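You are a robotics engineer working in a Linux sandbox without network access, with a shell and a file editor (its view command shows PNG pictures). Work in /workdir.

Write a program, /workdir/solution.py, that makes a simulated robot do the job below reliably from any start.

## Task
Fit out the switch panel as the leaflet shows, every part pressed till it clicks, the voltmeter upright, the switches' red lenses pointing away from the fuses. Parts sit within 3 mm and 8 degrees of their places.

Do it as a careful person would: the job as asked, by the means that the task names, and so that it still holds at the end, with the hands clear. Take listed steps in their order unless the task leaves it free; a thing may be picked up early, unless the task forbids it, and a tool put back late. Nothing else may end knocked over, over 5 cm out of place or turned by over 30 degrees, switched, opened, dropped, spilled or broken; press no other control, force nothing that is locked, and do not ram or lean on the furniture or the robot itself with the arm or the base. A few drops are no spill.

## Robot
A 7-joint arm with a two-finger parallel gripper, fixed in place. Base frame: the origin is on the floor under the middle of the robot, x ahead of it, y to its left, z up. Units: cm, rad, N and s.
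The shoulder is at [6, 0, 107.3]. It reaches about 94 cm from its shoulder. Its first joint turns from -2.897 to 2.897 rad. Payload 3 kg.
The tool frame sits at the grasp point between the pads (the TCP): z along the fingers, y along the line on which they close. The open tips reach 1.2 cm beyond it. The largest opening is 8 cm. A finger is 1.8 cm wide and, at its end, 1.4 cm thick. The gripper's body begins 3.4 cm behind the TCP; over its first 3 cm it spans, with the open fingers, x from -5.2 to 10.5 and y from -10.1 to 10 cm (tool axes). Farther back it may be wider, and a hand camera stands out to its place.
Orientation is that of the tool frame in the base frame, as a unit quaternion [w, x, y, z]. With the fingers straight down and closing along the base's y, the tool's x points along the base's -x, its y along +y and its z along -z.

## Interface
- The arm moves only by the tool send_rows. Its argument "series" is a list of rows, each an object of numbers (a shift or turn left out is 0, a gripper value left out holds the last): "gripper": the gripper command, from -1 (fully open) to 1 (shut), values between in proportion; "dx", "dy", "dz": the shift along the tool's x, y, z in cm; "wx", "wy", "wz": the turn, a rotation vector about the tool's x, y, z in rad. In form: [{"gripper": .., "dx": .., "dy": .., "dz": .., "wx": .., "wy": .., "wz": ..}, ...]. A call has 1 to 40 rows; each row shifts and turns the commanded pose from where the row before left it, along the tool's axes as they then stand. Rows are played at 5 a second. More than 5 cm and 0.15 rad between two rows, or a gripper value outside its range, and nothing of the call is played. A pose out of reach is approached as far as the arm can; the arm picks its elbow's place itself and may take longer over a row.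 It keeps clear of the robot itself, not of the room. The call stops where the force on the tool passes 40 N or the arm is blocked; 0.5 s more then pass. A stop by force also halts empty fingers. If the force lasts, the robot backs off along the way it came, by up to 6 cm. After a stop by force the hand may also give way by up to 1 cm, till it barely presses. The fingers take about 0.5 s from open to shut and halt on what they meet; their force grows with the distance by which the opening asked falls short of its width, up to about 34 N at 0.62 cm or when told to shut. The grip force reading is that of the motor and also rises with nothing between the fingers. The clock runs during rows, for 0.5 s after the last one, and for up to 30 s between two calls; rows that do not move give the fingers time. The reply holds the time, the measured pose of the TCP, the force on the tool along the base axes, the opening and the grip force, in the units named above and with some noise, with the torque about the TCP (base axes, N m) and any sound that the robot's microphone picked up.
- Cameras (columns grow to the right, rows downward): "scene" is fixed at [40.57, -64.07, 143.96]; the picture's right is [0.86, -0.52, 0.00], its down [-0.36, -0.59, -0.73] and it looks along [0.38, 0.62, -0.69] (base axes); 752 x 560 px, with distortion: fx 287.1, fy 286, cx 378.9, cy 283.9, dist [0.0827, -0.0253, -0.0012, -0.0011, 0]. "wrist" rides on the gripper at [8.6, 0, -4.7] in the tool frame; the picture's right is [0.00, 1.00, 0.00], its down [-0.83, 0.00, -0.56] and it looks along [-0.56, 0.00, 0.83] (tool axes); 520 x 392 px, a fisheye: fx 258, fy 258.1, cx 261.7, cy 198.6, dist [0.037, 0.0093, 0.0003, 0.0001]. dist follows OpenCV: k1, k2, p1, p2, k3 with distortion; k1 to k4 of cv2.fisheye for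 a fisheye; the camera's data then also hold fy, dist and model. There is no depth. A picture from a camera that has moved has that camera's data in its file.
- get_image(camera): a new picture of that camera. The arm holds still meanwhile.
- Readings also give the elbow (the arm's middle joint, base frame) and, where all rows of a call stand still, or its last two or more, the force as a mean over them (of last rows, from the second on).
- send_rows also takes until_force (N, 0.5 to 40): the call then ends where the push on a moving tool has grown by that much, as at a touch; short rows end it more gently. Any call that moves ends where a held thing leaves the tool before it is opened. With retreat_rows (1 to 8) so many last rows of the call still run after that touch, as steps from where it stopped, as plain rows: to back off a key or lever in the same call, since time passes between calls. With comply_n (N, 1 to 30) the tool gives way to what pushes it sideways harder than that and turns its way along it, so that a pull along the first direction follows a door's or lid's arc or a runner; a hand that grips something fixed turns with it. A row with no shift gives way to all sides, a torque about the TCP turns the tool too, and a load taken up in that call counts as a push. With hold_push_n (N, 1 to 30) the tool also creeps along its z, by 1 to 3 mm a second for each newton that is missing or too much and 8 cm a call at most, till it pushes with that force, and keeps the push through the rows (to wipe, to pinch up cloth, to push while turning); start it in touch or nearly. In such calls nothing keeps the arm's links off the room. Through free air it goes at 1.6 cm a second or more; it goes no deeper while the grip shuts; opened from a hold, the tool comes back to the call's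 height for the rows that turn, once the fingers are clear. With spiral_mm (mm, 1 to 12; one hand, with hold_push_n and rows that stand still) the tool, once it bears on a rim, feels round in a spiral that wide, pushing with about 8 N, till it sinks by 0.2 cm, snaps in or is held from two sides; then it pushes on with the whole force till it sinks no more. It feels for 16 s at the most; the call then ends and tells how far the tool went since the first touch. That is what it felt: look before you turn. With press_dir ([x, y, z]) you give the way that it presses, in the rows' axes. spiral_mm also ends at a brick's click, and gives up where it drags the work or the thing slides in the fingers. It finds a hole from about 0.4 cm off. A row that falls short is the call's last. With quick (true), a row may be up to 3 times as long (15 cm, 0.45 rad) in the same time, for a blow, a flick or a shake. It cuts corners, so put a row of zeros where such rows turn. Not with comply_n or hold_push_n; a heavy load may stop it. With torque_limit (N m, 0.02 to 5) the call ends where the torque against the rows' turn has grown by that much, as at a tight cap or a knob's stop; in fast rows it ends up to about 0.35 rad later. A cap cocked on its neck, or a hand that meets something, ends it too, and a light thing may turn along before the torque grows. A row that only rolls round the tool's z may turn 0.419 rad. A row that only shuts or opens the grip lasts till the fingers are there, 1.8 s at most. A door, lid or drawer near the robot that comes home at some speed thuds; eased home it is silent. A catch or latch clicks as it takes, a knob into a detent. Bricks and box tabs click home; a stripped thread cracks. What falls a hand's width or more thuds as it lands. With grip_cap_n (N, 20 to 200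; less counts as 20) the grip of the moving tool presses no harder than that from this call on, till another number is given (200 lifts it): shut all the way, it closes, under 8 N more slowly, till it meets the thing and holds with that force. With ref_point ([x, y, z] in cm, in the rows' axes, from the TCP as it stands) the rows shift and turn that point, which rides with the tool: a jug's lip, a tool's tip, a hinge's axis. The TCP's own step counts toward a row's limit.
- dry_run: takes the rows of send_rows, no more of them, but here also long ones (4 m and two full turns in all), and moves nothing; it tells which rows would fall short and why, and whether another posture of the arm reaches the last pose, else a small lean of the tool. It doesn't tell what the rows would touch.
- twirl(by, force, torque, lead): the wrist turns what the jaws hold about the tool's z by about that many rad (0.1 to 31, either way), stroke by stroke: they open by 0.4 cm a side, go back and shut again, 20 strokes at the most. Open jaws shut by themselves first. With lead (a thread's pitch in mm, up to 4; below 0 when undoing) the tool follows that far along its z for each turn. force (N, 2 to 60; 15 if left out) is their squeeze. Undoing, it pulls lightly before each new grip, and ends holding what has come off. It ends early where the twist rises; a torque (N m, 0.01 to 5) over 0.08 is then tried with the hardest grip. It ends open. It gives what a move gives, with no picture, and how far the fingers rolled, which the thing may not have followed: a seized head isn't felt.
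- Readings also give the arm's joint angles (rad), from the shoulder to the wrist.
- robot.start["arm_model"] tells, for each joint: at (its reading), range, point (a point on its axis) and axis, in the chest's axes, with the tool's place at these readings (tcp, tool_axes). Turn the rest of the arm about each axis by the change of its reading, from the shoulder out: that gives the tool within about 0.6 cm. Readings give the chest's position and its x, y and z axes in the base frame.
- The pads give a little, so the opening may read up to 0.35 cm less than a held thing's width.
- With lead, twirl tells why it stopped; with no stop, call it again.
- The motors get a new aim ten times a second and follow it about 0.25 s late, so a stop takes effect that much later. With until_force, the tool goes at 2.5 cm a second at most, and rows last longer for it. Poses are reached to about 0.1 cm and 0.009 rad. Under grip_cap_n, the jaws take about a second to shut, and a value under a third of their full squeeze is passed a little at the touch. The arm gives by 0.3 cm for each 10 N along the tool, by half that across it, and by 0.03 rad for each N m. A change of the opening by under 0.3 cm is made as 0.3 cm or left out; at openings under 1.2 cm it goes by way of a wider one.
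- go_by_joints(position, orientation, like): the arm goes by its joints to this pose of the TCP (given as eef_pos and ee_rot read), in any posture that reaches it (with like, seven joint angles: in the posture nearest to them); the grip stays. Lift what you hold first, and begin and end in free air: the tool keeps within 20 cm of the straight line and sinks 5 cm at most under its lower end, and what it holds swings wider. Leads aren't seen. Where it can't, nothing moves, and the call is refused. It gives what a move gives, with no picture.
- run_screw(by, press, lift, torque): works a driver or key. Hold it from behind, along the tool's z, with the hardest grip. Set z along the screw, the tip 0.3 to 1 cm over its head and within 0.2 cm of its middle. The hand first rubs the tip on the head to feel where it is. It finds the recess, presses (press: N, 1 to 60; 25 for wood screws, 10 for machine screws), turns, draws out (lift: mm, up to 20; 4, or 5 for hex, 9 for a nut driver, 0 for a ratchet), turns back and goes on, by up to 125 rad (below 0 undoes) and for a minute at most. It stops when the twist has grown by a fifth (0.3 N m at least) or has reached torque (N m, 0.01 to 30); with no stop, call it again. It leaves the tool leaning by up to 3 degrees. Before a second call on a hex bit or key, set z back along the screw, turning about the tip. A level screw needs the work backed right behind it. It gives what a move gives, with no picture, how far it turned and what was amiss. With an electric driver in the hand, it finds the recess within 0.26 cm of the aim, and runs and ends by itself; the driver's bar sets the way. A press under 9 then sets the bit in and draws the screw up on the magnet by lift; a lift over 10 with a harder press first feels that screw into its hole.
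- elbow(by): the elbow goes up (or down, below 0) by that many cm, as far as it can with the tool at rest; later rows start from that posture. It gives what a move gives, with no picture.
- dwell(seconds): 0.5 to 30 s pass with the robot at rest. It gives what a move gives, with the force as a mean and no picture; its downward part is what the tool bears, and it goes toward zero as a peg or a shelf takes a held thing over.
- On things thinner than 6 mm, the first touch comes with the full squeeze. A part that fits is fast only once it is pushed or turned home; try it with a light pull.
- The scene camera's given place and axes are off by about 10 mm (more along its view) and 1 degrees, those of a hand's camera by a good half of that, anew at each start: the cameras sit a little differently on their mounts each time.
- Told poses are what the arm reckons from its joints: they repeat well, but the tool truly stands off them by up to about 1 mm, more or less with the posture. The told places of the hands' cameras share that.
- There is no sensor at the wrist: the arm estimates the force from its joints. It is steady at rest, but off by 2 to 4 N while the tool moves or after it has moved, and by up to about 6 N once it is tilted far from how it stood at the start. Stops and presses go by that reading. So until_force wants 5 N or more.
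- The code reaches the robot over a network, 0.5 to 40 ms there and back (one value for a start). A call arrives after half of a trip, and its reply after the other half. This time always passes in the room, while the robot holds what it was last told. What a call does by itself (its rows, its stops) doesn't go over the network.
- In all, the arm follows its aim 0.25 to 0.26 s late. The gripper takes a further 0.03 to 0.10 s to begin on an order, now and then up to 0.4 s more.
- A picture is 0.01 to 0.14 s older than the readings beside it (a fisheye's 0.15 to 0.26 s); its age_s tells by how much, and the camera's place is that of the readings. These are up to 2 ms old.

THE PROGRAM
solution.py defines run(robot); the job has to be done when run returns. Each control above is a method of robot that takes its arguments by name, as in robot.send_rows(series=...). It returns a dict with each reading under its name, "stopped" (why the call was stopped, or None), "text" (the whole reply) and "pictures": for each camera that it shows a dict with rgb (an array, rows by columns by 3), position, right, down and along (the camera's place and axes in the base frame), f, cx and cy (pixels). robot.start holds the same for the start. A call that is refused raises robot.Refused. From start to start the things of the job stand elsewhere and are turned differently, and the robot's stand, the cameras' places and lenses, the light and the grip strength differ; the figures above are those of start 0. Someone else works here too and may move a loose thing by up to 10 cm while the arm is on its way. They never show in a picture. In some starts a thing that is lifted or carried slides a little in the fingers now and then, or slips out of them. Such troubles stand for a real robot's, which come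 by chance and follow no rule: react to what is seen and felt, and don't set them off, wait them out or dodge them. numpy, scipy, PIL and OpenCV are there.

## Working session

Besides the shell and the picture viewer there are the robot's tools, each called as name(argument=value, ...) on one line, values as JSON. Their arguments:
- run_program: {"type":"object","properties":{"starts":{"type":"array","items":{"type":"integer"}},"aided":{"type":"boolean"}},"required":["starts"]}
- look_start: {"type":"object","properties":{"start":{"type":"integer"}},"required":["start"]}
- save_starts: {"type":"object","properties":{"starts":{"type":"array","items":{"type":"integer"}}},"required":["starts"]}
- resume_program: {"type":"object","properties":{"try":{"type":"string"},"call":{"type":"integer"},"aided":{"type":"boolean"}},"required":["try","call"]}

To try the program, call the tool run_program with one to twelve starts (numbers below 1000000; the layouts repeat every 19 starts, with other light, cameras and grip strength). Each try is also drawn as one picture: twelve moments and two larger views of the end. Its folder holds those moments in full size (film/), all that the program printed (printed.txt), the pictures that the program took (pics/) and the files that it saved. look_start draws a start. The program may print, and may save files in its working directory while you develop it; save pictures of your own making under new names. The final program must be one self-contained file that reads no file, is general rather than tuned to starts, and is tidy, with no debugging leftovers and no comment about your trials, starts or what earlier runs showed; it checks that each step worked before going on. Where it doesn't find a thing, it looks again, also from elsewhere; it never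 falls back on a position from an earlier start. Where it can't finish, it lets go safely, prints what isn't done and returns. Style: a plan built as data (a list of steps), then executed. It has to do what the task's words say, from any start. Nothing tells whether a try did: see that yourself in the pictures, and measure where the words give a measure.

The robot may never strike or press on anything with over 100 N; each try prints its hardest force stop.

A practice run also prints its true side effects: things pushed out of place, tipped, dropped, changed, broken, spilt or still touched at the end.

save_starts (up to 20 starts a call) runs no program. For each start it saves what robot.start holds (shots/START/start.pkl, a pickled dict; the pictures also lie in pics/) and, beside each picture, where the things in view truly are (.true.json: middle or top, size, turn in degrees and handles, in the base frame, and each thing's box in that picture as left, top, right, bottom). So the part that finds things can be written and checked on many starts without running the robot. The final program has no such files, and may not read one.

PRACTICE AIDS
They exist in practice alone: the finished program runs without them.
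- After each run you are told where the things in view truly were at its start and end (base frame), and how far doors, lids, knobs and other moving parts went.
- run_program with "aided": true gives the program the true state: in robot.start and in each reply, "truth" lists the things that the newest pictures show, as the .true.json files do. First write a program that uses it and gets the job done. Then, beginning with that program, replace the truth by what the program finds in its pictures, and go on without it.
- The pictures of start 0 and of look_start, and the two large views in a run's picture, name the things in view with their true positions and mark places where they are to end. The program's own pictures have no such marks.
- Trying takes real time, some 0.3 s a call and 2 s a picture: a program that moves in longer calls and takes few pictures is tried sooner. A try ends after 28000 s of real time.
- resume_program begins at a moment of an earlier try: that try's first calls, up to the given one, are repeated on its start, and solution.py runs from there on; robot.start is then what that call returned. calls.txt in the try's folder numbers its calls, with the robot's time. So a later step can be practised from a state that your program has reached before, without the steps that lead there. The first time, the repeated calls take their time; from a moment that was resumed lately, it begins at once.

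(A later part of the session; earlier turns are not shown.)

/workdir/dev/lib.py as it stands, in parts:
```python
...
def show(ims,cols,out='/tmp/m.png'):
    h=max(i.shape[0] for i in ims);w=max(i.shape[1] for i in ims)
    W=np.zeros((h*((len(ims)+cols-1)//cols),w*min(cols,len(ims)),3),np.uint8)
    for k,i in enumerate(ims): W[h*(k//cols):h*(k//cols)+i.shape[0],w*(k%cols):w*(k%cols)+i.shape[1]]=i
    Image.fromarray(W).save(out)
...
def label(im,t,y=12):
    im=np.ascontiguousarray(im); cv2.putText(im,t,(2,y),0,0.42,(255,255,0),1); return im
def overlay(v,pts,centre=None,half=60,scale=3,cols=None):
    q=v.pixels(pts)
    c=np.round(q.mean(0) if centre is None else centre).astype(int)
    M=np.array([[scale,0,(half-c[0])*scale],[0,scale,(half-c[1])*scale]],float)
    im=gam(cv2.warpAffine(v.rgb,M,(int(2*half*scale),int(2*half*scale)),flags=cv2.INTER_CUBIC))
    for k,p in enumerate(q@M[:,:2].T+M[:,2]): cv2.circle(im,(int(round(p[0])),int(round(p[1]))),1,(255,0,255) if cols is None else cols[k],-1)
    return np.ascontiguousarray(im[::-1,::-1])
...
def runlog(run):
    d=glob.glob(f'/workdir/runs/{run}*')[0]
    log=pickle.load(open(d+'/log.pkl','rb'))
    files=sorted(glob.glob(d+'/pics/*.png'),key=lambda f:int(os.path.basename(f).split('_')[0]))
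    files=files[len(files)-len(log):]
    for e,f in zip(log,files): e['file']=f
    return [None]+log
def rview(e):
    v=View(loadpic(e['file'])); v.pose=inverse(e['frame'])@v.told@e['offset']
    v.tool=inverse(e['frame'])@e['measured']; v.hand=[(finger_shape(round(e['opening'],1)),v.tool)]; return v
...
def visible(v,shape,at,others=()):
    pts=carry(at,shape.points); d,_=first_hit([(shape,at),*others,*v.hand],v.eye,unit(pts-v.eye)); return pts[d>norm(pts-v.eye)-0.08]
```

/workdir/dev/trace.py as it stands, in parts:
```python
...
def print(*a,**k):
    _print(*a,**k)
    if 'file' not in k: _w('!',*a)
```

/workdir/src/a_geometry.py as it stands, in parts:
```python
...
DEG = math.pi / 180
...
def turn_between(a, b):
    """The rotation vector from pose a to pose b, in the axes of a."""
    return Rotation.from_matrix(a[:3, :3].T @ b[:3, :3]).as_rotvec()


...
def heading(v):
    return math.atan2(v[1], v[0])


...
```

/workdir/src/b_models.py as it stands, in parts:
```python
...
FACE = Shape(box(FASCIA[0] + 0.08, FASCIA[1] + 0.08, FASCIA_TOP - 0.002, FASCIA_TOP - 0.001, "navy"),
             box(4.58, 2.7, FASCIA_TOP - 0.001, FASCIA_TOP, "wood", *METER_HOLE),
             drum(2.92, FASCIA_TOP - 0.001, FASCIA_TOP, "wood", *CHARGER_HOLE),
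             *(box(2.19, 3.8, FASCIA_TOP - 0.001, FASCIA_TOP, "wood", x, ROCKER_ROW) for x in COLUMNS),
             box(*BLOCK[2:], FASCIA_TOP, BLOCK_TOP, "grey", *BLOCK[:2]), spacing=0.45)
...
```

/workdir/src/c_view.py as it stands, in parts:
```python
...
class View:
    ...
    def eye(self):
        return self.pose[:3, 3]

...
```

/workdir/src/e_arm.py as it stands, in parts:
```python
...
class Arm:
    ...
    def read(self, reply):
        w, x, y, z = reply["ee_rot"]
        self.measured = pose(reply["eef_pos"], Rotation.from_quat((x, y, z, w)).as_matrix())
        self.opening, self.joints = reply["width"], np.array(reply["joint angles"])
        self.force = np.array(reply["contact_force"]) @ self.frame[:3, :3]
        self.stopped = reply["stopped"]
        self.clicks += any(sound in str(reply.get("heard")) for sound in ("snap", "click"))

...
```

```bash
cd /workdir; cat src/e_arm.py src/f_plan.py
```

```text
# ---------------------------------------------------------------- the arm

SHOULDER = np.array([6.0, 0.0, 107.3])
UPPER_ARM, FOREARM, WRIST = np.array([(8.25, 0, 31.6), (-8.25, 0, 38.4), (-8.8, 0, 20.7)])
JOINT_LOW = np.array([-2.86, -1.72, -2.86, 0.55, -2.86, -0.57, -3.64])
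JOINT_HIGH = np.array([2.86, 1.72, 2.86, 3.03, 2.86, 3.12, 2.07])
LINK_RADIUS = 7.0
HUB = (0.0, -5.0)


class Setback(Exception):
    """Something didn't go as planned; a fresh look and another try may mend it."""


@dataclass
class Posture:
    joints: np.ndarray
    spare: float
    links: np.ndarray


def winding(joints):
    """How far the wrist is wound about the tool's axis."""
    return joints[..., 6] + joints[..., 4] * np.cos(joints[..., 5])


def posture_for(tool):
    """The elbow-up posture that reaches a tool pose of the base frame with most to spare, or None."""
    roll = np.linspace(JOINT_LOW[6], JOINT_HIGH[6], 160)
    last = tool[:3, :3] @ spin(2, -roll)
    wrist = tool[:3, 3] - SHOULDER - last @ WRIST
    upper, fore = norm(UPPER_ARM), norm(FOREARM)
    with np.errstate(invalid="ignore"):
        bend = np.arccos((norm(wrist) ** 2 - upper ** 2 - fore ** 2) / (2 * upper * fore))
        bend += math.asin(UPPER_ARM[0] / upper) - math.asin(FOREARM[0] / fore)
        from_elbow = UPPER_ARM @ spin(1, bend) + FOREARM
        from_hand = np.einsum("nji,nj->ni", last, wrist)
        pitch = np.arccos(from_elbow[:, 2] / norm(from_hand[:, ::2])) * [[1], [-1]]
        pitch = wrap(pitch - np.arctan2(from_hand[:, 0], from_hand[:, 2]) - 1.3) + 1.3
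        from_wrist = np.einsum("snij,nj->sni", spin(1, pitch), from_hand)
        twist = wrap(np.arctan2(from_elbow[:, 1], from_elbow[:, 0]) - np.arctan2(from_wrist[..., 1], from_wrist[..., 0]))
        first = last @ spin(1, -pitch) @ spin(2, -twist) @ spin(1, -bend)
        way = np.where(first[..., 2, 0] < 0, 1, -1)
        joints = np.stack(np.broadcast_arrays(
            np.arctan2(way * first[..., 1, 2], way * first[..., 0, 2]), way * np.arccos(first[..., 2, 2]),
            np.arctan2(way * first[..., 2, 1], -way * first[..., 2, 0]), bend, twist, pitch, roll), -1)
        elbow = first @ UPPER_ARM
        out_of_line = unit(elbow - (elbow * unit(wrist)).sum(-1, keepdims=True) * unit(wrist))
        sway = np.arccos((out_of_line * unit(Z - unit(wrist)[:, 2:] * unit(wrist))).sum(-1).clip(-1, 1))
        spare = np.minimum(joints - JOINT_LOW, JOINT_HIGH - joints).min(-1)
        spare = np.minimum(spare, np.minimum(winding(joints) - JOINT_LOW[6], JOINT_HIGH[6] - winding(joints)) + 0.3)
        merit = np.where((spare > 0) & (sway < 0.7), np.minimum(spare, 0.5) - 0.4 * sway - 0.03 * abs(twist), -9)
    best = np.unravel_index(merit.argmax(), merit.shape)
    if merit[best] == -9:
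        return None
    links = SHOULDER + np.linspace(elbow[best], wrist[best[1]], 5)
    return Posture(joints[best], spare[best] - 0.4 * sway[best], links)


class Room:
    """What the hand has to keep clear of."""

    def __init__(self, solids):
        self.shape = Shape(*solids, spacing=0.7)
        self.points = np.r_[self.shape.points, self.shape.corners]

    def gap_to(self, shape, at):
        near = self.points[norm(self.points - carry(at, shape.middle)) < shape.radius + 2]
        gap = self.shape.gap(carry(at, np.r_[shape.points, shape.corners])).min()
        return min(gap, shape.gap(carry(inverse(at), near)).min()) if len(near) else gap

    def clearance(self, tool, opening):
        """The hand's distance from everything; its body counts as nearer than it is."""
        return min(self.gap_to(finger_shape(round(opening, 1)), tool), self.gap_to(HAND_BODY, tool) - 0.3)


def headroom(tool, floor=0.0):
    """How far the hand can sink till its fingers meet a floor or its body nears the bench."""
    return min(carry(tool, finger_shape(0).corners)[:, 2].min() - floor, carry(tool, HAND_BODY.corners)[:, 2].min() - 0.25)


def row(shift, turn):
    return dict(zip(("dx", "dy", "dz", "wx", "wy", "wz"), np.r_[shift, turn].tolist()))


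def crossings(start, goal, turn):
    """Ways from one pose to another that turn by this much, as lists of x, y, yaw and lean."""
    (yaw, lean), here, there = yaw_and_lean(start), start[:2, 3], goal[:2, 3]
    first, last = (*here, yaw, lean), (*there, yaw + turn, yaw_and_lean(goal)[1])
    upright = (*here, yaw, 0), (*there, yaw + turn, 0)
    ways = [(first, last), (first, *upright, last), (first, upright[0], (*HUB, yaw, 0), (*HUB, yaw + turn, 0), upright[1], last)]
    swings_wide = abs(turn) > 1 and abs(lean) + abs(last[3]) > 0.5
    for way in map(np.array, ways[1:] if swings_wide else ways):
        counts = np.maximum(norm(np.diff(way[:, :2], axis=0)) / 3.9, norm(np.diff(way[:, 2:], axis=0)) / 0.125)
        yield [*(step for a, b, count in zip(way, way[1:], counts)
                 for step in np.linspace(a, b, math.ceil(count - 0.1), endpoint=False)), way[-1]]


class Arm:
    """The robot, moved and read in the bench frame."""

    def __init__(self, robot):
        self.robot = robot
        self.frame, self.clicks, self.out_of_reach = np.eye(4), 0, []
        self.read(robot.start)

    def read(self, reply):
        w, x, y, z = reply["ee_rot"]
        self.measured = pose(reply["eef_pos"], Rotation.from_quat((x, y, z, w)).as_matrix())
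        self.opening, self.joints = reply["width"], np.array(reply["joint angles"])
        self.force = np.array(reply["contact_force"]) @ self.frame[:3, :3]
        self.stopped = reply["stopped"]
        self.clicks += any(sound in str(reply.get("heard")) for sound in ("snap", "click"))

    @property
    def tool(self):
        return inverse(self.frame) @ self.measured

    def spare(self, tool, room):
        """How far the joints stay from their limits at a pose; negative where the arm can't take it."""
        posture = posture_for(self.frame @ tool)
        if posture is None or any(norm((tool - other)[:3, 3]) < 7 and norm(turn_between(tool, other)) < 0.12
                                  for other in self.out_of_reach):
            return -1.0
        links = carry(inverse(self.frame), posture.links)
        return posture.spare if min(links[:, 2].min(), room.shape.gap(links).min()) > LINK_RADIUS else -1.0

    def follow(self, poses, pace=4.0, rest=0, **limits):
        """Go through the poses in straight lines; False where the robot stopped on the way."""
        rows, here = [], self.tool
        for there in poses:
            shift, turn = there[:3, 3] - here[:3, 3], turn_between(here, there)
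            count = math.ceil(max(norm(shift) / pace, norm(turn) / 0.14) - 1e-6)
            for done in range(count):
                axes = here[:3, :3] @ Rotation.from_rotvec(turn * done / count).as_matrix()
                rows.append(row(shift @ axes / count, turn / count))
            here = there
        rows += [{"dz": 0.0}] * rest
        for first in range(0, len(rows), 40):
            self.read(self.robot.send_rows(series=rows[first:first + 40], **limits))
            if self.stopped:
                return False
        return True

    def shift(self, by, **how):
        return self.follow([shifted(self.tool, by)], **how)

    def error(self, goal):
        """The distance to a pose, a turn counting as at 6 cm from the tool's centre."""
        return max(norm(goal[:3, 3] - self.tool[:3, 3]), 6 * norm(turn_between(self.tool, goal)))

    def settle(self, goal, within):
        for _ in range(4):
            if self.error(goal) < within or not self.follow([goal]):
                break
        if self.error(goal) > within + 0.3:
            raise Setback("the arm fell short of its goal")

    def reaches(self, path):
        """Whether the arm, from its present posture, can follow these poses."""
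        marks = [self.tool, *path[:-2:3], *path[-2:]]
        rows = [row((b - a)[:3, 3] @ a[:3, :3], turn_between(a, b)) for a, b in zip(marks, marks[1:])]
        return not self.robot.dry_run(series=rows).get("would fall short")

    def route(self, goal, room, load=None):
        """Poses up, across and down to the goal that keep the hand and its load (shape, pose in the hand) clear."""
        def free(tool):
            gaps = [room.clearance(tool, self.opening), headroom(tool)]
            if load:
                shape, at = load[0], tool @ load[1]
                gaps += [room.gap_to(shape, at) + 0.3, carry(at, shape.corners)[:, 2].min() + 0.3]
            return min(gaps) > 1.0

        here, posture = self.tool, posture_for(self.frame @ goal)
        bearings = [heading((self.frame @ end)[:3, 3] - SHOULDER) for end in (here, goal)]
        likely = wrap(bearings[1] - bearings[0]) - (winding(posture.joints) - winding(self.joints) if posture else 0)
        turn = likely + wrap(yaw_and_lean(goal)[0] - yaw_and_lean(here)[0] - likely)
        for way in itertools.chain(*(crossings(here, goal, by) for by in (turn, turn - math.copysign(2 * math.pi, turn)))):
            for height in max(here[2, 3], goal[2, 3]) + np.array([0, 1.5, 3, 4.5, 6, 8, 10, 13, 17]):
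                path = [pose((x, y, height), tool_axes(yaw, lean)) for x, y, yaw, lean in way]
                if all(map(free, path)):
                    if self.reaches([*path, goal]):
                        return [*path, goal]
                    break
        self.out_of_reach.append(goal)
        return None

    def travel(self, goal, room, load=None, within=0.3):
        """Go to a pose; False, without having moved, where no way leads there."""
        path = self.route(goal, room, load)
        if path is None:
            return False
        if not self.follow(path):
            raise Setback(f"the arm was stopped on its way ({self.stopped})")
        self.settle(goal, within)
        return True

    def lower(self, height, pace=0.3):
        """Sink to a height or till the hand bears on something; True where it does."""
        for attempt in range(5):
            before = self.tool[2, 3]
            if self.shift((height - before) * Z, pace=pace, until_force=6):
                return False
            if attempt and before - self.tool[2, 3] < 0.12:
                break
        return True

    def feel_in(self, force):
        """Sink, and let what the hand holds feel for its opening in a small spiral."""
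        self.read(self.robot.send_rows(series=[{"dz": 0.0}] * 3, hold_push_n=force, spiral_mm=6,
                                       press_dir=(-self.tool[2, :3]).tolist()))

    def push(self, force):
        """Press down step by step, till something clicks or with this force."""
        clicks = self.clicks
        for _ in range(14):
            if self.clicks > clicks or self.force[2] > force:
                break
            self.shift(-np.clip((force + 1 - self.force[2]) / 25, 0.1, 0.3) * Z, pace=0.3, rest=2)

    def ease_off(self):
        """Take the push off without pulling at what is held."""
        for _ in range(3):
            if self.force[2] > 5:
                self.shift((self.force[2] - 2) / 30 * Z, pace=0.4, rest=2)

    def set_fingers(self, opening):
        if abs(opening - self.opening) > 0.1:
            self.read(self.robot.send_rows(series=[{"gripper": float(np.clip(1 - opening / 4, -1, 1))}] * 3))

    def picture(self, camera):
        self.follow([], rest=2)
        return View(self.robot.get_image(camera=camera)["pictures"][camera])


# ---------------------------------------------------------------- planning how to move a part

LEANS = np.array([0, 10, -10, 20, -20, 30, -30, 35, 40, -40, -45, -50, -55]) * DEG
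PAD = level_grid((-0.85, -0.55), (0.85, 1.15), 0, 0.1).reshape(-1, 3)[:, (0, 2, 1)]
PLAY = 0.9


@dataclass
class Move:
    """One pick and place, or one slide."""
    grip: Grip          # None for a slide under the fingertips
    hold: np.ndarray    # the tool's pose in the part's frame
    goal: np.ndarray    # the part's pose at the end
    final: bool         # whether the goal is the part's seat
    opening: float
    merit: float


class Planner:
    """Finds the next move of a part: into its seat, or else to a free place from which it gets there."""

    def __init__(self, arm, room, part):
        self.arm, self.room, self.part = arm, room, part
        self.own = Room(part.shape.solids)
        self.eases, self.seatings = {}, {}

    def ease(self, tool, opening):
        """How much room and reach the hand has at a pose, from 0 to 2; far below where it has too little."""
        key = tool.round(2).tobytes(), opening
        if key not in self.eases:
            gap = self.room.clearance(tool, opening)
            spare = self.arm.spare(tool, self.room) if gap > 0.12 else -1
            self.eases[key] = min(gap, 1) + 2.5 * min(spare, 0.4) if spare > 0.1 else -math.inf
        return self.eases[key]

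    def holds(self, grips, source, goal, final):
        """The ways to hold the part that keep the hand off the floor at both poses, with their merits."""
        part = self.part
        floors = part.lowest(source), FASCIA_TOP + 0.1 if final else part.lowest(goal)
        for grip in grips:
            across = source[:3, :3] @ grip.across
            if max(abs(across[2]), abs(goal[2, :3] @ grip.across)) > 0.2:
                continue
            faces = np.array([1, -1]) * (0 if grip.rough else grip.width / 2 - 0.15)
            for side, lean in itertools.product((-math.pi / 2, math.pi / 2), LEANS):
                hold = inverse(source) @ pose(carry(source, grip.centre), tool_axes(heading(across) + side, lean))
                last_lean = yaw_and_lean(goal @ hold)[1]
                if not -58 * DEG < last_lean < 46 * DEG or final and abs(last_lean) > part.slant + DEG:
                    continue
                for at, floor in zip((source, goal), floors):
                    hold = inverse(at) @ shifted(at @ hold, max(0.13 - headroom(at @ hold, floor), 0) * Z)
                for rise in (0, 0.5, 0.9):
                    raised = shifted(hold, rise * source[2, :3])
                    bite = min((part.shape.gap(carry(raised, PAD + face * Y)) < 0).sum() for face in faces) / 100
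                    if bite < (0.3 if rise else 0.08):
                        break
                    yield 2 * min(bite, 0.4) - grip.flaw - 1.5 * rise - lean ** 2 - last_lean ** 2, grip, raised

    def transfer(self, source, goals, final=False, grips=None):
        """The best move from one pose to any of the goals, or None."""
        best = None
        options = [(*hold, goal) for goal in goals for hold in self.holds(grips or self.part.grips, source, goal, final)]
        for merit, grip, hold, goal in sorted(options, key=lambda option: -option[0]):
            if best and merit + 4 < best.merit + 0.1:
                break
            ease, opening = max((self.ease(source @ hold, grip.width + play) - flaw, grip.width + play)
                                for play, flaw in ((1.4, 0), (PLAY, 0.3), (0.5, 1.0)))
            if ease > -math.inf and self.own.clearance(hold, grip.width + PLAY) > 0.03:
                merit += ease + self.ease(goal @ hold, grip.width + PLAY)
                if merit > (best.merit if best else -math.inf):
                    best = Move(grip, hold, goal, final, opening, merit)
        return best

    def seating(self, source):
        part, key = self.part, source.tobytes()
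        if key not in self.seatings:
            goals = part.alike(shifted(part.seat, part.short * Z))[::max(1, part.symmetry // 4)]
            self.seatings[key] = self.transfer(source, goals, True)
        return self.seatings[key]

    def free_places(self):
        """A few roomy places on the bench within easy reach, the best first."""
        grid = level_grid((-28, -16), (28, 16), 0.2, 1.0).reshape(-1, 3)
        free = self.room.shape.gap(grid) - self.part.shape.radius
        far = norm(grid - carry(inverse(self.arm.frame), SHOULDER))
        merit = free.clip(None, 6) - 0.08 * norm(grid - self.part.middle) - 0.2 * (abs(far - 64) - 6).clip(0)
        places = []
        for index in np.argsort(-merit):
            if len(places) < 6 and free[index] > 1 and all(norm(grid[index] - place) > 7 for place in places):
                places.append(grid[index])
        return places

    def staging(self, source, more):
        """The best move to a free place from which the part reaches its seat with so many more stops."""
        for place, rest in itertools.product(self.free_places[:2 if more else None], self.part.rests):
            moves = []
            for yaw in np.arange(8) * math.pi / 4:
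                goal = self.part.resting(rest, *place[:2], yaw)
                if more or self.seating(goal):
                    moves.append(self.transfer(source, [goal]))
            moves = [move for move in moves if move]
            if moves and not more:
                return max(moves, key=lambda move: move.merit + self.seating(move.goal).merit)
            for move in sorted(moves, key=lambda move: -move.merit)[:3]:
                if self.staging(move.goal, more - 1):
                    return move
        return None

    def freeing(self, source):
        """A move out of a tight place, with the fingers at any angle to the part and off its middle."""
        part, grips = self.part, []
        middle = carry(source, part.shape.middle)
        for angle, offset in itertools.product(np.arange(12) * math.pi / 12, np.array([0, 0.35, -0.35]) * part.shape.radius):
            axes = spin(2, angle)
            x, y, _ = ((carry(source, part.shape.points) - middle) @ axes).T
            lane = x[abs(y - offset) < 1.0]
            if len(lane) and np.ptp(lane) < 6.5:
                centre = carry(inverse(source), middle + axes @ ((lane.min() + lane.max()) / 2, offset, 0))
                flaw = np.ptp(lane) / 2 + 3 * abs(offset) / part.shape.radius
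                grips.append(Grip(axes[:, 0] @ source[:3, :3], np.ptp(lane), centre, flaw, rough=True))
        if not self.transfer(source, [source], grips=grips):
            return None
        for place in self.free_places:
            goals = [shifted(turned_about(source, middle, spin(2, turn)), (*(place - middle)[:2], -part.lowest(source)))
                     for turn in (0, math.pi / 2, -math.pi / 2)]
            if move := self.transfer(source, goals, grips=grips):
                return move
        return None

    def sliding(self, source):
        """A slide, with the shut fingertips on top of the part, to where there is room to take it."""
        part, middle = self.part, carry(source, self.part.shape.middle)
        touch = np.r_[middle[:2], carry(source, part.shape.corners)[:, 2].max() + FINGERTIP]
        tools = [pose(touch + offset, tool_axes(yaw)) for yaw in np.arange(24) * math.pi / 12
                 for offset in (0 * X, 0.6 * X, -0.6 * X, 0.6 * Y, -0.6 * Y)]
        tools = sorted(tools, key=lambda tool: 0.5 * norm(tool[:3, 3] - touch) - self.ease(tool, 0))[:8]
        tight = min(self.room.gap_to(part.shape, shifted(source, 0.35 * Z)), 0.2) - 0.1
        ways = [distance * spin(2, angle) @ X for distance in (4, 7, 10) for angle in np.arange(12) * math.pi / 6]
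        for way in sorted(ways, key=lambda way: 0.2 * norm(way) - min(self.room.shape.gap((middle + 0.7 * way)[None])[0], 6)):
            steps, goal = np.linspace(0, way, round(norm(way)) + 1), shifted(source, way)
            if goal[1, 3] > -17 and all(self.room.gap_to(part.shape, shifted(source, step + 0.35 * Z)) > tight for step in steps):
                tool = next((tool for tool in tools if all(self.ease(shifted(tool, step), 0) > 0 for step in steps)), None)
                if tool is not None and self.transfer(goal, [goal]):
                    return Move(None, inverse(source) @ tool, goal, False, 0.0, 0.0)
        return None

    def next_move(self):
        source = self.part.pose
        if move := self.seating(source):
            return move
        reachable = self.transfer(source, [source])
        return reachable and (self.staging(source, 0) or self.staging(source, 1)) or self.freeing(source) or self.sliding(source)
```

```bash
cd /workdir; cat src/g_job.py dev/trace.py
```

```text
# ---------------------------------------------------------------- the job

WIDE_OPEN = 8.0
CAMERA_TILT = 55.8 * DEG
CALIBRATION_VIEWS = ((90, 45, 19), (0, 62, 20), (90, 90, 19), (180, 62, 20))
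SURVEY_PLACES = ((-21, 10), (-21, -11), (0, -11), (21, -11), (21, 10), (0, 11))
ANY_LEAFLET = prism([(8.5, 0), (23.5, 26.5), (40, 0)], -40, 32, "white", axis=0)
ATTEMPTS = 6


def over_panel(place):
    return abs(place[0]) < FASCIA[0] / 2 + 1.5 and abs(place[1]) < FASCIA[1] / 2 + 1.5


class Job:
    """What the robot knows of the bench, and the steps of the work."""

    def __init__(self, robot, parts):
        self.arm, self.parts = Arm(robot), parts
        self.mount = inverse(self.arm.measured) @ View(robot.start["pictures"]["wrist"]).told
        self.offset, self.leaflet = np.eye(4), None
        self.held = None

    # what is known

    def things(self, without=None):
        known = [(part.shape, part.pose) for part in self.parts if part.pose is not None and part is not without]
        return PANEL + known + ([] if self.leaflet is None else [(LEAFLET, self.leaflet)])

    def room(self, without=None):
        solids = [moved(solid, at) for shape, at in self.things(without) if shape is not FACE for solid in shape.solids]
        return Room([*solids, FACE.solids[-1], *KEEP_OUT] + [ANY_LEAFLET] * (self.leaflet is None))

    # looking

    def picture(self):
        view = self.arm.picture("wrist")
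        view.pose = inverse(self.arm.frame) @ view.told @ self.offset
        view.hand = [(finger_shape(round(self.arm.opening, 1)), self.arm.tool)]
        return view

    def look_at(self, target, distance, yaw, elevation, part=None):
        """A picture of a place from about this heading and elevation, with a free line of sight to the part."""
        room, others = self.room(), self.things(part)
        marks = carry(part.pose, part.shape.corners * 0.8 + part.shape.middle * 0.2) if part else np.array([target]) + 5 * Z
        options = []
        for turn, slope, back in itertools.product(np.arange(-180, 180, 20) * DEG, np.arange(45, 96, 10) * DEG, (0, 5, 10)):
            axes = tool_axes(yaw + turn, CAMERA_TILT - slope)
            tool = pose(target - axes @ (self.mount[:3, 3] + (distance + back) * self.mount[:3, 2]), axes)
            eye = carry(tool, self.mount[:3, 3])
            hidden = (first_hit(others, eye, unit(marks - eye))[0] < norm(marks - eye) - 0.2).mean()
            options.append((abs(turn) + 1.5 * abs(slope - elevation) + back / 6 + 8 * hidden, tool))
        for _, tool in sorted(options, key=lambda option: option[0]):
            if (headroom(tool) > 4.5 and room.clearance(tool, WIDE_OPEN) > 1.2 and self.arm.spare(tool, room) > 0.15
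                    and self.arm.travel(tool, room)):
                self.arm.set_fingers(WIDE_OPEN)
                return self.picture()
        raise Setback("there is no free place to look from")

    def look_over(self, x, y, yaw=90 * DEG):
        return self.look_at(np.array([x, y, 0.0]), 28, yaw, 75 * DEG)

    def search_in(self, views, part, rests, floors=(0.0,)):
        """Set the part's pose from the best sighting in these pictures; False where they don't show it."""
        room, found = self.room(part), []

        def allowed(place):
            return abs(place[0]) < 44 and -22 < place[1] < 38 and room.shape.gap(place[None])[0] > -0.1

        for floor in floors:
            found += search(views, part, self.things(part), lambda place: allowed(place) and (floor == 0 or over_panel(place)),
                            rests, floor)
        if found:
            part.pose = max(found, key=lambda seen: seen.merit).pose
        return bool(found)

    def spot(self, view, part):
        """The part as the picture shows it near its known place."""
        usual = part.rests[:part.usual]
        upward = [part.resting(rest)[2, :3] @ part.pose[2, :3] for rest in usual]
        return match(view, part, part.middle, 1.5, usual if max(upward) > 0.98 else part.rests, self.things(part),
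                     max(part.lowest(part.pose), 0), [part.pose])

    def examine(self, part, view):
        """Update the part's pose from the picture, or from more of them where it is unclear; False where it is gone."""
        sightings, yaw = [self.spot(view, part)], yaw_and_lean(self.arm.tool)[0]
        for turn in (0, 70 * DEG):
            if not sightings[-1].sharp and (sightings[-1].credible or sightings[-1].exposed < 0.75 or not turn):
                sightings.append(self.spot(self.look_at(part.middle, 16, yaw + turn, 75 * DEG, part), part))
        seen = max(sightings, key=lambda seen: (seen.credible, seen.merit))
        if seen.credible:
            part.pose = min(part.alike(seen.pose), key=lambda at: norm(turn_between(at, part.pose)))
        return seen.credible

    def find(self, part, near=None):
        """Look for a part that isn't where it was thought to be: first near a place, then all over the bench."""
        places = [] if near is None else [(*near[:2], yaw) for yaw in (90, 30)]
        places += [(x, y, yaw) for yaw in (90, 140, 40) for x, y in ((0, 0), *SURVEY_PLACES)]
        for x, y, yaw in places:
            part.pose = None
            if self.search_in([self.look_over(x, y, yaw * DEG)], part, part.rests, (0.0, FASCIA_TOP)):
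                view = self.look_at(part.middle, 16, yaw * DEG, 70 * DEG, part)
                seen = match(view, part, part.middle, 2.0, part.rests, self.things(part), max(part.lowest(part.pose), 0))
                if seen.credible:
                    part.pose = seen.pose
                    return
        part.pose = None
        raise Setback(f"the {part.name} is nowhere to be seen")

    # the steps

    def locate_panel(self):
        arm = self.arm
        arm.frame = np.eye(4)
        for swing in (0, 0.4, -0.8):
            arm.follow([pose(rotation=spin(2, swing)) @ arm.tool])
            score, frame = find_panel(arm.picture("scene"), (-30, -95), (100, 95), BENCH_HEIGHT, 0.7, np.arange(0, 360, 6) * DEG)
            if score > 0.38:
                break
        else:
            raise Setback("the panel is nowhere to be seen")
        arm.frame = frame
        score, frame = find_panel(self.look_at(FASCIA_TOP * Z, 28, 90 * DEG, 75 * DEG), (-22, -20), (22, 20), 0, 0.25,
                                  np.arange(-12, 13, 2) * DEG)
        if score < 0.45:
            raise Setback("the hand's camera doesn't show the panel")
        arm.frame = arm.frame @ frame

    def survey(self):
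        views = [self.look_at(FASCIA_TOP * Z, distance, yaw * DEG, slope * DEG) for yaw, slope, distance in CALIBRATION_VIEWS]
        overviews = [self.look_over(x, y) for x, y in SURVEY_PLACES]
        frame, self.offset, share = calibrate(views + overviews, self.arm.frame, 5.0)
        trace("frame", frame[:3, 3], share)
        if abs(frame[2, 3] - BENCH_HEIGHT) < 0.4:
            frame[2, 3] = BENCH_HEIGHT
            frame, self.offset, share = calibrate(views + overviews, frame, 0.002)
        trace("frame", frame[:3, 3], share)
        self.arm.frame = frame
        if share < 0.6:
            raise Setback("the pictures of the panel don't agree")
        self.leaflet = find_leaflet(overviews)
        for part in sorted(self.parts, key=lambda part: part.paint == "clear"):
            self.search_in(overviews, part, part.rests[:part.usual])
        for part in self.parts:
            if part.pose is None:
                self.find(part)

    def fit(self, part):
        """Move the part on till it stands in its seat, and press it home."""
        for _ in range(8):
            if part.pose is part.seat:
                return self.press_home(part)
            if part.pose is None:
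                self.find(part, self.arm.tool[:3, 3])
            move = self.approach(part)
            if move.grip is None:
                self.slide(part, move)
                continue
            self.pick(part, move)
            self.bring(part, move)
            if move.final:
                self.insert(part, move)
            else:
                self.put_down(part, move)
        raise Setback(f"the {part.name} doesn't get any nearer to its seat")

    def inspect(self):
        """Draw the hand back and see that the parts show in their seats."""
        view = self.look_at(FASCIA_TOP * Z, 24, 90 * DEG, 75 * DEG)
        for part in self.parts:
            trace("inspect", part, refine(view, part, part.seat, self.things(part)))

    # moving a part

    def approach(self, part):
        """Plan the next move and hover over the part, till a last look finds it where the plan has it."""
        arm, stumped = self.arm, False
        for _ in range(10):
            planner = Planner(arm, self.room(part), part)
            move = planner.next_move()
            if move is None:
                if stumped:
                    break
                stumped = True
                self.find(part, part.middle)
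                continue
            grasp, room = part.pose @ move.hold, self.room()
            hovers = [shifted(grasp, rise * Z) for rise in (4.5, 6, 8, 10)]
            hover = next((tool for tool in hovers if headroom(tool) > 4.4 and room.clearance(tool, WIDE_OPEN) > 0.8), None)
            if hover is None:
                arm.out_of_reach.append(grasp)
            if hover is None or not arm.travel(hover, room):
                continue
            arm.set_fingers(WIDE_OPEN)
            if not self.examine(part, self.picture()):
                self.find(part, part.middle)
                continue
            now = part.pose @ move.hold
            if (norm(turn_between(grasp, now)) < 0.2 and norm((now - grasp)[:3, 3]) < 1 and planner.ease(now, move.opening) > 0
                    and arm.travel(shifted(now, (hover - grasp)[:3, 3]), self.room(), within=1.0)):
                arm.set_fingers(move.opening)
                if not arm.reaches([now]):
                    arm.out_of_reach.append(now)
                elif move.grip is None or arm.route(move.goal @ move.hold, planner.room, (part.shape, inverse(move.hold))):
                    return move
        raise Setback(f"there is no way to take the {part.name}")

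    def slide(self, part, move):
        arm, start = self.arm, part.pose @ move.hold
        if arm.lower(start[2, 3] - 0.5, pace=0.5) and arm.tool[2, 3] < start[2, 3] + 0.8:
            way = (move.goal - part.pose)[:3, 3]
            arm.shift(way, pace=0.4, hold_push_n=5)
            part.pose = shifted(part.pose, 0.75 * way)
        arm.shift(4.5 * Z, pace=1.5)

    def pick(self, part, move):
        arm, grasp = self.arm, part.pose @ move.hold
        above = shifted(grasp, (carry(part.pose, part.shape.corners)[:, 2].max() + 0.4 - headroom(grasp)) * Z)
        if not arm.lower(above[2, 3], pace=0.5):
            arm.settle(above, 0.12)
            if not arm.lower(grasp[2, 3], pace=0.5):
                arm.settle(grasp, 0.12)
        if arm.tool[2, 3] > grasp[2, 3] + 0.25:
            raise Setback(f"the fingers met something over the {part.name}")
        arm.set_fingers(0)
        width = arm.opening
        if width < 0.25 or abs(width - move.grip.width) > (2 if move.grip.rough else 0.35):
            arm.set_fingers(move.opening)
            raise Setback(f"the fingers closed to {width:.1f} cm on the {part.name}")
        move.hold = inverse(part.pose) @ arm.tool
        move.hold[:3, 3] -= move.grip.across * (move.grip.across @ (move.hold[:3, 3] - move.grip.centre))
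        self.held = part, move

    def bring(self, part, move):
        """Carry the part to over its goal."""
        hover = shifted(move.goal @ move.hold, (max(part.entry, 2.1) + 1.2 if move.final else 1.8) * Z)
        if not self.arm.travel(hover, self.room(part), (part.shape, inverse(move.hold))):
            raise Setback(f"there is no way to carry the {part.name}")
        if self.arm.opening < 0.25:
            raise Setback(f"the {part.name} slipped out")

    def check_hold(self, part, move):
        """Correct the hold where a picture shows that the part sits otherwise between the pads."""
        view, tool = self.picture(), self.arm.tool
        hold, share = find_hold(view, part, tool, move.hold, self.things(part))
        trace("hold", part, tool @ inverse(move.hold), tool @ inverse(hold), share, np.r_[(hold - move.hold)[:3, 3], turn_between(move.hold, hold)[1] / DEG])
        if part.paint != "clear" and share > 0.6 and (norm((hold - move.hold)[:3, 3]) > 0.25 or norm(turn_between(hold, move.hold)) > 5 * DEG):
            move.hold = hold

    def put_down(self, part, move):
        self.arm.lower((move.goal @ move.hold)[2, 3] - 0.1)
        self.release(move)
        part.pose = move.goal

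    def release(self, move):
        self.arm.ease_off()
        self.arm.set_fingers(max(self.arm.opening, move.grip.width) + PLAY)
        self.held = None
        self.arm.shift(4.5 * Z, pace=1.5)

    def insert(self, part, move):
        """Feel the held part into its seat and push it in as far as the fingers allow."""
        arm, clicks = self.arm, self.arm.clicks
        for aside in (0, 0.5, -0.5):
            self.check_hold(part, move)
            seated = move.goal @ flat_pose(0, 0, -part.short) @ move.hold
            arm.settle(shifted(seated, aside * np.cross(seated[:3, 1], Z) + (part.entry + 0.5) * Z), 0.12)
            arm.feel_in(10)
            trace("felt", aside, arm.tool[2, 3] - seated[2, 3], (arm.tool - seated)[:2, 3], arm.clicks - clicks)
            if arm.clicks == clicks and (part.short or arm.tool[2, 3] < seated[2, 3] + part.entry - 0.3):
                arm.push(14 if part.short else 30)
            trace("pushed", arm.tool[2, 3] - seated[2, 3], arm.clicks - clicks)
            if arm.clicks > clicks or arm.tool[2, 3] < seated[2, 3] + 0.5:
                break
            arm.shift((seated[2, 3] + part.entry + 1.5 - arm.tool[2, 3]) * Z, pace=0.5)
        else:
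            raise Setback(f"the {part.name} doesn't enter its seat")
        self.release(move)
        part.pose, part.clicked = part.seat, arm.clicks > clicks

    def press_home(self, part):
        """Press a part that stands in its seat with the fingertips, unless it is home already."""
        if part.clicked and not part.short:
            return
        arm, room, clicks = self.arm, self.room(part), self.arm.clicks
        opening, yaw, face = part.press
        tools = [part.seat @ pose((face + FINGERTIP) * Z, tool_axes(yaw + turn)) for turn in (0, math.pi)]
        tool = max(tools, key=lambda tool: min(arm.spare(tool, room), 0.3) - 0.05 * norm(turn_between(arm.tool, tool)))
        if not arm.travel(shifted(tool, (part.entry + 1.0) * Z), self.room(), within=0.15):
            raise Setback(f"there is no way to press the {part.name}")
        arm.set_fingers(opening)
        standing = arm.lower(tool[2, 3] - 0.5, pace=0.2)
        trace("touch", standing, arm.tool[2, 3] - tool[2, 3])
        if standing:
            arm.push(26 if part.clicked else 33)
        trace("pressed", arm.tool[2, 3] - tool[2, 3], arm.clicks - clicks)
        arm.shift(4 * Z, pace=1.5)
        part.clicked |= arm.clicks > clicks
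        if not part.clicked:
            part.pose = part.seat if standing else None
            raise Setback(f"the {part.name} doesn't click" if standing else f"the {part.name} isn't in its seat")

    def recover(self):
        """After a setback: set down what the hand holds and lift the hand clear."""
        if not self.held:
            self.arm.shift(4 * Z)
            return
        part, move = self.held
        if self.arm.opening > 0.25:
            move.goal, move.final = part.pose, False
            self.bring(part, move)
            self.put_down(part, move)
        else:
            self.held, part.pose = None, None
            self.arm.shift(4 * Z)


def attempt(job, step, arguments):
    """Try a step till it works; False where it never does."""
    for _ in range(ATTEMPTS):
        try:
            step(job, *arguments)
            return True
        except Setback as setback:
            print(f"Setback: {setback}.")
        for _ in range(3):
            try:
                job.recover()
                break
            except Setback as setback:
                print(f"Setback: {setback}.")
    return False


def run(robot):
    parts = [charger(), voltmeter(), rocker("white", 2), rocker("green", 1), rocker("yellow", 0),
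             fuse("blue", 2), fuse("red", 1), fuse("orange", 0), dust_cap(), cover()]
    plan = [("find the panel", Job.locate_panel), ("find the parts", Job.survey),
            *((f"fit the {part.name}", Job.fit, part) for part in parts), ("inspect the panel", Job.inspect)]
    job = Job(robot, parts)
    for number, (_, step, *arguments) in enumerate(plan):
        if not attempt(job, step, arguments):
            print("Not done:", ", ".join(name for name, *_ in plan[number:]))
            return
    print("The panel is fitted out.")


# ---- dev tracing
import pickle, time as _time
TRUE_NAME={'voltmeter':'voltmeter','charger':'charger','yellow switch':'yellow rocker','green switch':'green rocker','white switch':'white rocker','orange fuse':'orange blade','red fuse':'red blade','blue fuse':'blue blade','dust cap':'dust cap','fuse cover':'fuse cover'}
np.set_printoptions(precision=2,suppress=True,linewidth=200)
_T={'truth':[],'n':0,'pics':[]}
def _w(*a):
    with open('trace.txt','a') as f: print(*a,file=f)
def _true(part):
    for t in _T['truth'] or []:
        if TRUE_NAME[part.name] in t['name']:
            F=_T['job'].arm.frame
            return carry(inverse(F),t['centre']),t['yaw']-heading(F[:2,0])/DEG,t['tilt']
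def _cmp(part,at):
    t=_true(part); m=carry(at,part.shape.middle)
    return f"{m} yaw {heading(at[:2,0])/DEG:.1f}"+(f" true-est {t[0]-m} tyaw {t[1]:.0f} tilt {t[2]}" if t else "")
def trace(tag,*a):
    out=[];part=None
    for x in a:
        if isinstance(x,Part): part=x; out.append(x.name)
        elif isinstance(x,np.ndarray) and x.shape==(4,4): out.append('\n      '+_cmp(part,x))
        elif isinstance(x,Sighting): out.append(f"\n      [sup {x.support:.1f} col {x.colour:.2f} edge {x.edges:.2f} exp {x.exposed:.2f}] "+_cmp(part,x.pose))
        elif isinstance(x,float): out.append(f"{x:.2f}")
        else: out.append(str(x))
    _w('#',tag,*out)
class _Robot:
    def __init__(s,r): s.r=r; s.start=r.start; s.Refused=r.Refused
    def __getattr__(s,name):
        def call(**k):
            o=getattr(s.r,name)(**k); _T['n']+=1; job=_T.get('job')
            if o.get('truth'): _T['truth']=o['truth']
            if name=='get_image':
                _T['truth']=o.get('truth')
                _T['pics'].append(dict(call=_T['n'],camera=k['camera'],measured=job.arm.measured,opening=job.arm.opening,frame=job.arm.frame,offset=job.offset,leaflet=job.leaflet,truth=o.get('truth'),poses={p.name:p.pose for p in job.parts},held=job.held and (job.held[0].name,job.held[1].hold)))
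                pickle.dump(_T['pics'],open('log.pkl','wb')); _w(f"   {_T['n']} picture {len(_T['pics'])}")
            elif name=='dry_run':
                if o.get('would fall short'): _w('#',_T['n'],'dry',o['would fall short'][:120])
            else:
                F=job.arm.frame
                _w(f"   {_T['n']} t{o['time']:.0f} r{len(k.get('series',[]))} {carry(inverse(F),o['eef_pos'])} F{(np.array(o['contact_force'])@F[:3,:3]).round(1)} w{o['width']:.2f}",o.get('heard') or '',(o['stopped'] or '')[:70])
            return o
        return call
def _wrap(cls,name,after=None):
    f=getattr(cls,name)
    def g(s,*a,**k):
        if not after: _w('>',name,*[x.name for x in a if isinstance(x,Part)])
        r=f(s,*a,**k)
        if after: after(s,r,*a)
        return r
    setattr(cls,name,g)
for _n in ('find','approach','pick','bring','put_down','insert','press_home','recover','survey','slide'):
    if hasattr(Job,_n): _wrap(Job,_n)
_wrap(Job,'__init__',lambda s,r,*a:_T.update(job=s))
_wrap(Job,'spot',lambda s,r,v,p,*a:trace('spot',p,r))
_wrap(Job,'search_in',lambda s,r,v,p,*a:trace('search',p,p.pose if r else None))
_wrap(Planner,'next_move',lambda s,m:trace('plan',s.part,m and f"{'final' if m.final else 'stage'} w{m.grip and m.grip.width} o{m.opening:.2f} rough {m.grip and m.grip.rough} merit {m.merit:.1f} pick {np.array(yaw_and_lean(s.part.pose@m.hold))/DEG} place {np.array(yaw_and_lean(m.goal@m.hold))/DEG} at {m.goal[:3,3]} hold {m.hold[:3,3]}"))
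_run=run
def run(robot):
    t=_time.process_time(); _run(_Robot(robot)); job=_T['job']
    print('unfitted',[p.name for p in job.parts if not p.clicked],'calls',_T['n'],'cpu %.0f'%(_time.process_time()-t))

_print=print
def print(*a,**k):
    _print(*a,**k)
    if 'file' not in k: _w('!',*a)
```

```bash
cd /workdir; head -70 runs/026_start7/trace.txt; ls runs/026_start7 runs/026_start7/pics | head -40; grep -n frame runs/02[25]*/trace.txt
```

```text
   1 t1 r2 [ 48.43   3.15 103.5 ] F[0. 0. 0.] w8.00  
   2 picture 1
   4 t5 r8 [ 0.02 -0.75 24.01] F[0.3 0.3 0.7] w8.00  
   5 t6 r2 [ 0.02 -0.78 23.99] F[-0.3  0.3  0.9] w8.00  
   6 picture 2
> survey
   8 t9 r9 [-0.04 -4.12 14.72] F[-0.8 -0.   0.5] w8.00  
   9 t10 r2 [-0.07 -4.13 14.69] F[-0.5  0.2  0.3] w8.00  
   10 picture 3
   12 t13 r14 [-0.8   0.05 16.39] F[0.2 1.  1.4] w8.00  
   13 t14 r2 [-0.79  0.03 16.38] F[0.3 0.9 1.4] w8.00  
   14 picture 4
   16 t18 r15 [-0.03  1.54 15.32] F[0.2 1.1 1.9] w8.00  
   17 t19 r2 [-0.    1.53 15.3 ] F[0.2 1.1 1.8] w8.00  
   18 picture 5
   20 t22 r14 [ 0.84 -0.08 16.32] F[-0.3 -0.6  0.7] w8.00  
   21 t23 r2 [ 0.83 -0.08 16.3 ] F[-0.3 -0.4  0.9] w8.00  
   22 picture 6
   24 t27 r14 [-21.01   5.8   19.19] F[-0.   0.2  1.7] w8.00  
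   25 t28 r2 [-21.04   5.78  19.31] F[0.1 0.7 2. ] w8.00  
   26 picture 7
   28 t31 r6 [-21.01 -11.71  19.66] F[0.2 1.3 1.5] w8.00  
   29 t32 r2 [-21.03 -11.71  19.77] F[0.3 1.  1.1] w8.00  
   30 picture 8
   32 t35 r8 [ -0.02 -11.83  19.71] F[0.2 1.  2. ] w8.00  
   33 t36 r2 [ -0.02 -11.83  19.72] F[0.2 1.  1.9] w8.00  
   34 picture 9
   36 t38 r7 [ 20.95 -11.87  19.78] F[0.4 0.7 0.8] w8.00  
   37 t39 r2 [ 20.92 -11.88  19.79] F[0.4 0.5 0.4] w8.00  
   38 picture 10
   40 t40 r6 [20.93  2.62 18.25] F[0.2 1.1 1.2] w8.00  
   41 t42 r2 [20.94  2.59 18.23] F[0.3 1.  1.2] w8.00  
   42 picture 11
   44 t44 r7 [ 0.03  6.78 19.3 ] F[-0.   1.8  0.8] w8.00  
   45 t45 r2 [ 0.06  6.79 19.3 ] F[0.1 1.7 0.9] w8.00  
   46 picture 12
# frame [73.48 -4.43 74.51] 0.69
# frame [73.48 -4.43 74.51] 0.69
# search charger 
      [-22.5  -12.38   1.71] yaw 9.0 true-est [-1.42 -1.52 -0.52] tyaw 195 tilt 0
# search voltmeter 
      [-23.67  -2.52   1.4 ] yaw 72.1 true-est [-1.46 -1.68 -0.5 ] tyaw 72 tilt 0
# search white switch 
      [20.43 -2.05  1.2 ] yaw 14.8 true-est [-1.46 -1.52 -0.51] tyaw 16 tilt 85
# search green switch 
      [27.75 -2.4   1.2 ] yaw 153.9 true-est [-1.48 -1.47 -0.51] tyaw 154 tilt 85
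# search yellow switch 
      [20.55 -9.41  1.2 ] yaw -137.8 true-est [-1.48 -1.56 -0.51] tyaw 223 tilt 85
# search blue fuse 
      [-14.18   3.87   0.24] yaw -6.7 true-est [-1.45 -1.56 -0.25] tyaw -6 tilt 87
# search red fuse 
      [-6.56 -7.98  0.24] yaw -1.0 true-est [-1.37 -1.5  -0.35] tyaw -1 tilt 98
# search orange fuse 
      [-18.19  -2.4    0.24] yaw 172.4 true-est [-1.44 -1.49 -0.45] tyaw 173 tilt 87
# search dust cap 
      [ -3.02 -18.25   1.05] yaw 0.0 true-est [-1.5  -1.54 -0.56] tyaw 256 tilt 0
# search fuse cover 
      [  8.47 -12.61   1.24] yaw 167.2 true-est [-1.4  -1.46 -0.55] tyaw -13 tilt 0
> approach charger
# plan charger final w3.68 o5.08 rough False merit 4.0 pick [-230.98    0.  ] place [-240.    0.] at [-6.4 -2.5  1.8] hold [0.   0.   3.93]
   48 t69 r12 [-22.55 -12.35   8.43] F[ 0.  -0.1  0.8] w8.00  
   49 t70 r2 [-22.51 -12.39   8.39] F[ 0.1 -0.2  0.1] w8.00  
   50 picture 13
# spot charger 
      [sup 8.1 col 0.43 edge 0.50 exp 1.00] [-23.89 -11.76   1.71] yaw 13.3 true-est [-0.03 -2.13 -0.52] tyaw 195 tilt 0
   52 t72 r4 [-23.94 -10.56   9.86] F[-0.4  0.2  1.3] w8.00  
   53 t73 r2 [-23.95 -10.55   9.86] F[-0.5  0.1  1.3] w8.00  
   54 picture 14
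# spot charger 
      [sup 5.3 col 0.29 edge 0.75 exp 1.00] [-23.75 -11.85   1.71] yaw -171.3 true-est [-0.17 -2.04 -0.52] tyaw 195 tilt 0
runs/026_start7:
calls.txt
film
film.png
log.pkl
pics
printed.txt
solution.py
trace.txt

runs/026_start7/pics:
000_scene.json
000_scene.png
000_wrist.json
000_wrist.png
002_scene.json
002_scene.png
006_wrist.json
006_wrist.png
011_wrist.json
011_wrist.png
016_wrist.json
016_wrist.png
021_wrist.json
021_wrist.png
025_wrist.json
025_wrist.png
030_wrist.json
030_wrist.png
035_wrist.json
035_wrist.png
039_wrist.json
039_wrist.png
044_wrist.json
044_wrist.png
048_wrist.json
048_wrist.png
053_wrist.json
053_wrist.png
058_wrist.json
```

```bash
cd /workdir; export OMP_NUM_THREADS=1 OPENBLAS_NUM_THREADS=1; cat > /tmp/a.py <<'E'
exec(open('/workdir/dev/lib.py').read())
for run in ('026_start7','022_start7'):
    L=runlog(run)
    print(run)
    for k in (2,3,12,13): print(k,L[k]['frame'][:3,3],heading(L[k]['frame'][:2,0])/DEG,L[k]['offset'][:3,3],turn_between(np.eye(4),L[k]['offset'])/DEG)
    print([ (t['name'],t['centre'],t['yaw']) for t in L[3]['truth'] if 'fasc' in t['name'] or 'panel' in t['name']])
L=runlog('026_start7')
ims=[]
for k in (2,3,4,5,6,9):
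    v=rview(L[k]); ims.append(label(overlay(v,visible(v,FACE,np.eye(4)),centre=(260,196),half=200,scale=1.2),str(k)))
show(ims,3)
E
python /tmp/a.py
```

```text
026_start7
2 [72.2 -1.2 74. ] -84.00000000000003 [0. 0. 0.] [0. 0. 0.]
3 [72.985 -3.883 74.   ] -90.00000000000003 [0. 0. 0.] [0. 0. 0.]
12 [72.985 -3.883 74.   ] -90.00000000000003 [0. 0. 0.] [0. 0. 0.]
13 [73.481 -4.43  74.508] -90.03225739472876 [-0.837  0.662  0.507] [-0.047  0.229  0.249]
[('switch panel fascia', [72.0, -3.0, 78.2], -90.0)]
022_start7
2 [72.2 -1.2 74. ] -84.00000000000003 [0. 0. 0.] [0. 0. 0.]
3 [72.959 -3.634 74.   ] -90.00000000000003 [0. 0. 0.] [0. 0. 0.]
12 [72.959 -3.634 74.   ] -90.00000000000003 [0. 0. 0.] [0. 0. 0.]
13 [72.088 -3.012 74.142] -89.96068176856255 [ 0.591 -0.648  0.314] [0.319 0.227 0.164]
[('switch panel fascia', [72.0, -3.0, 78.2], -90.0)]
```

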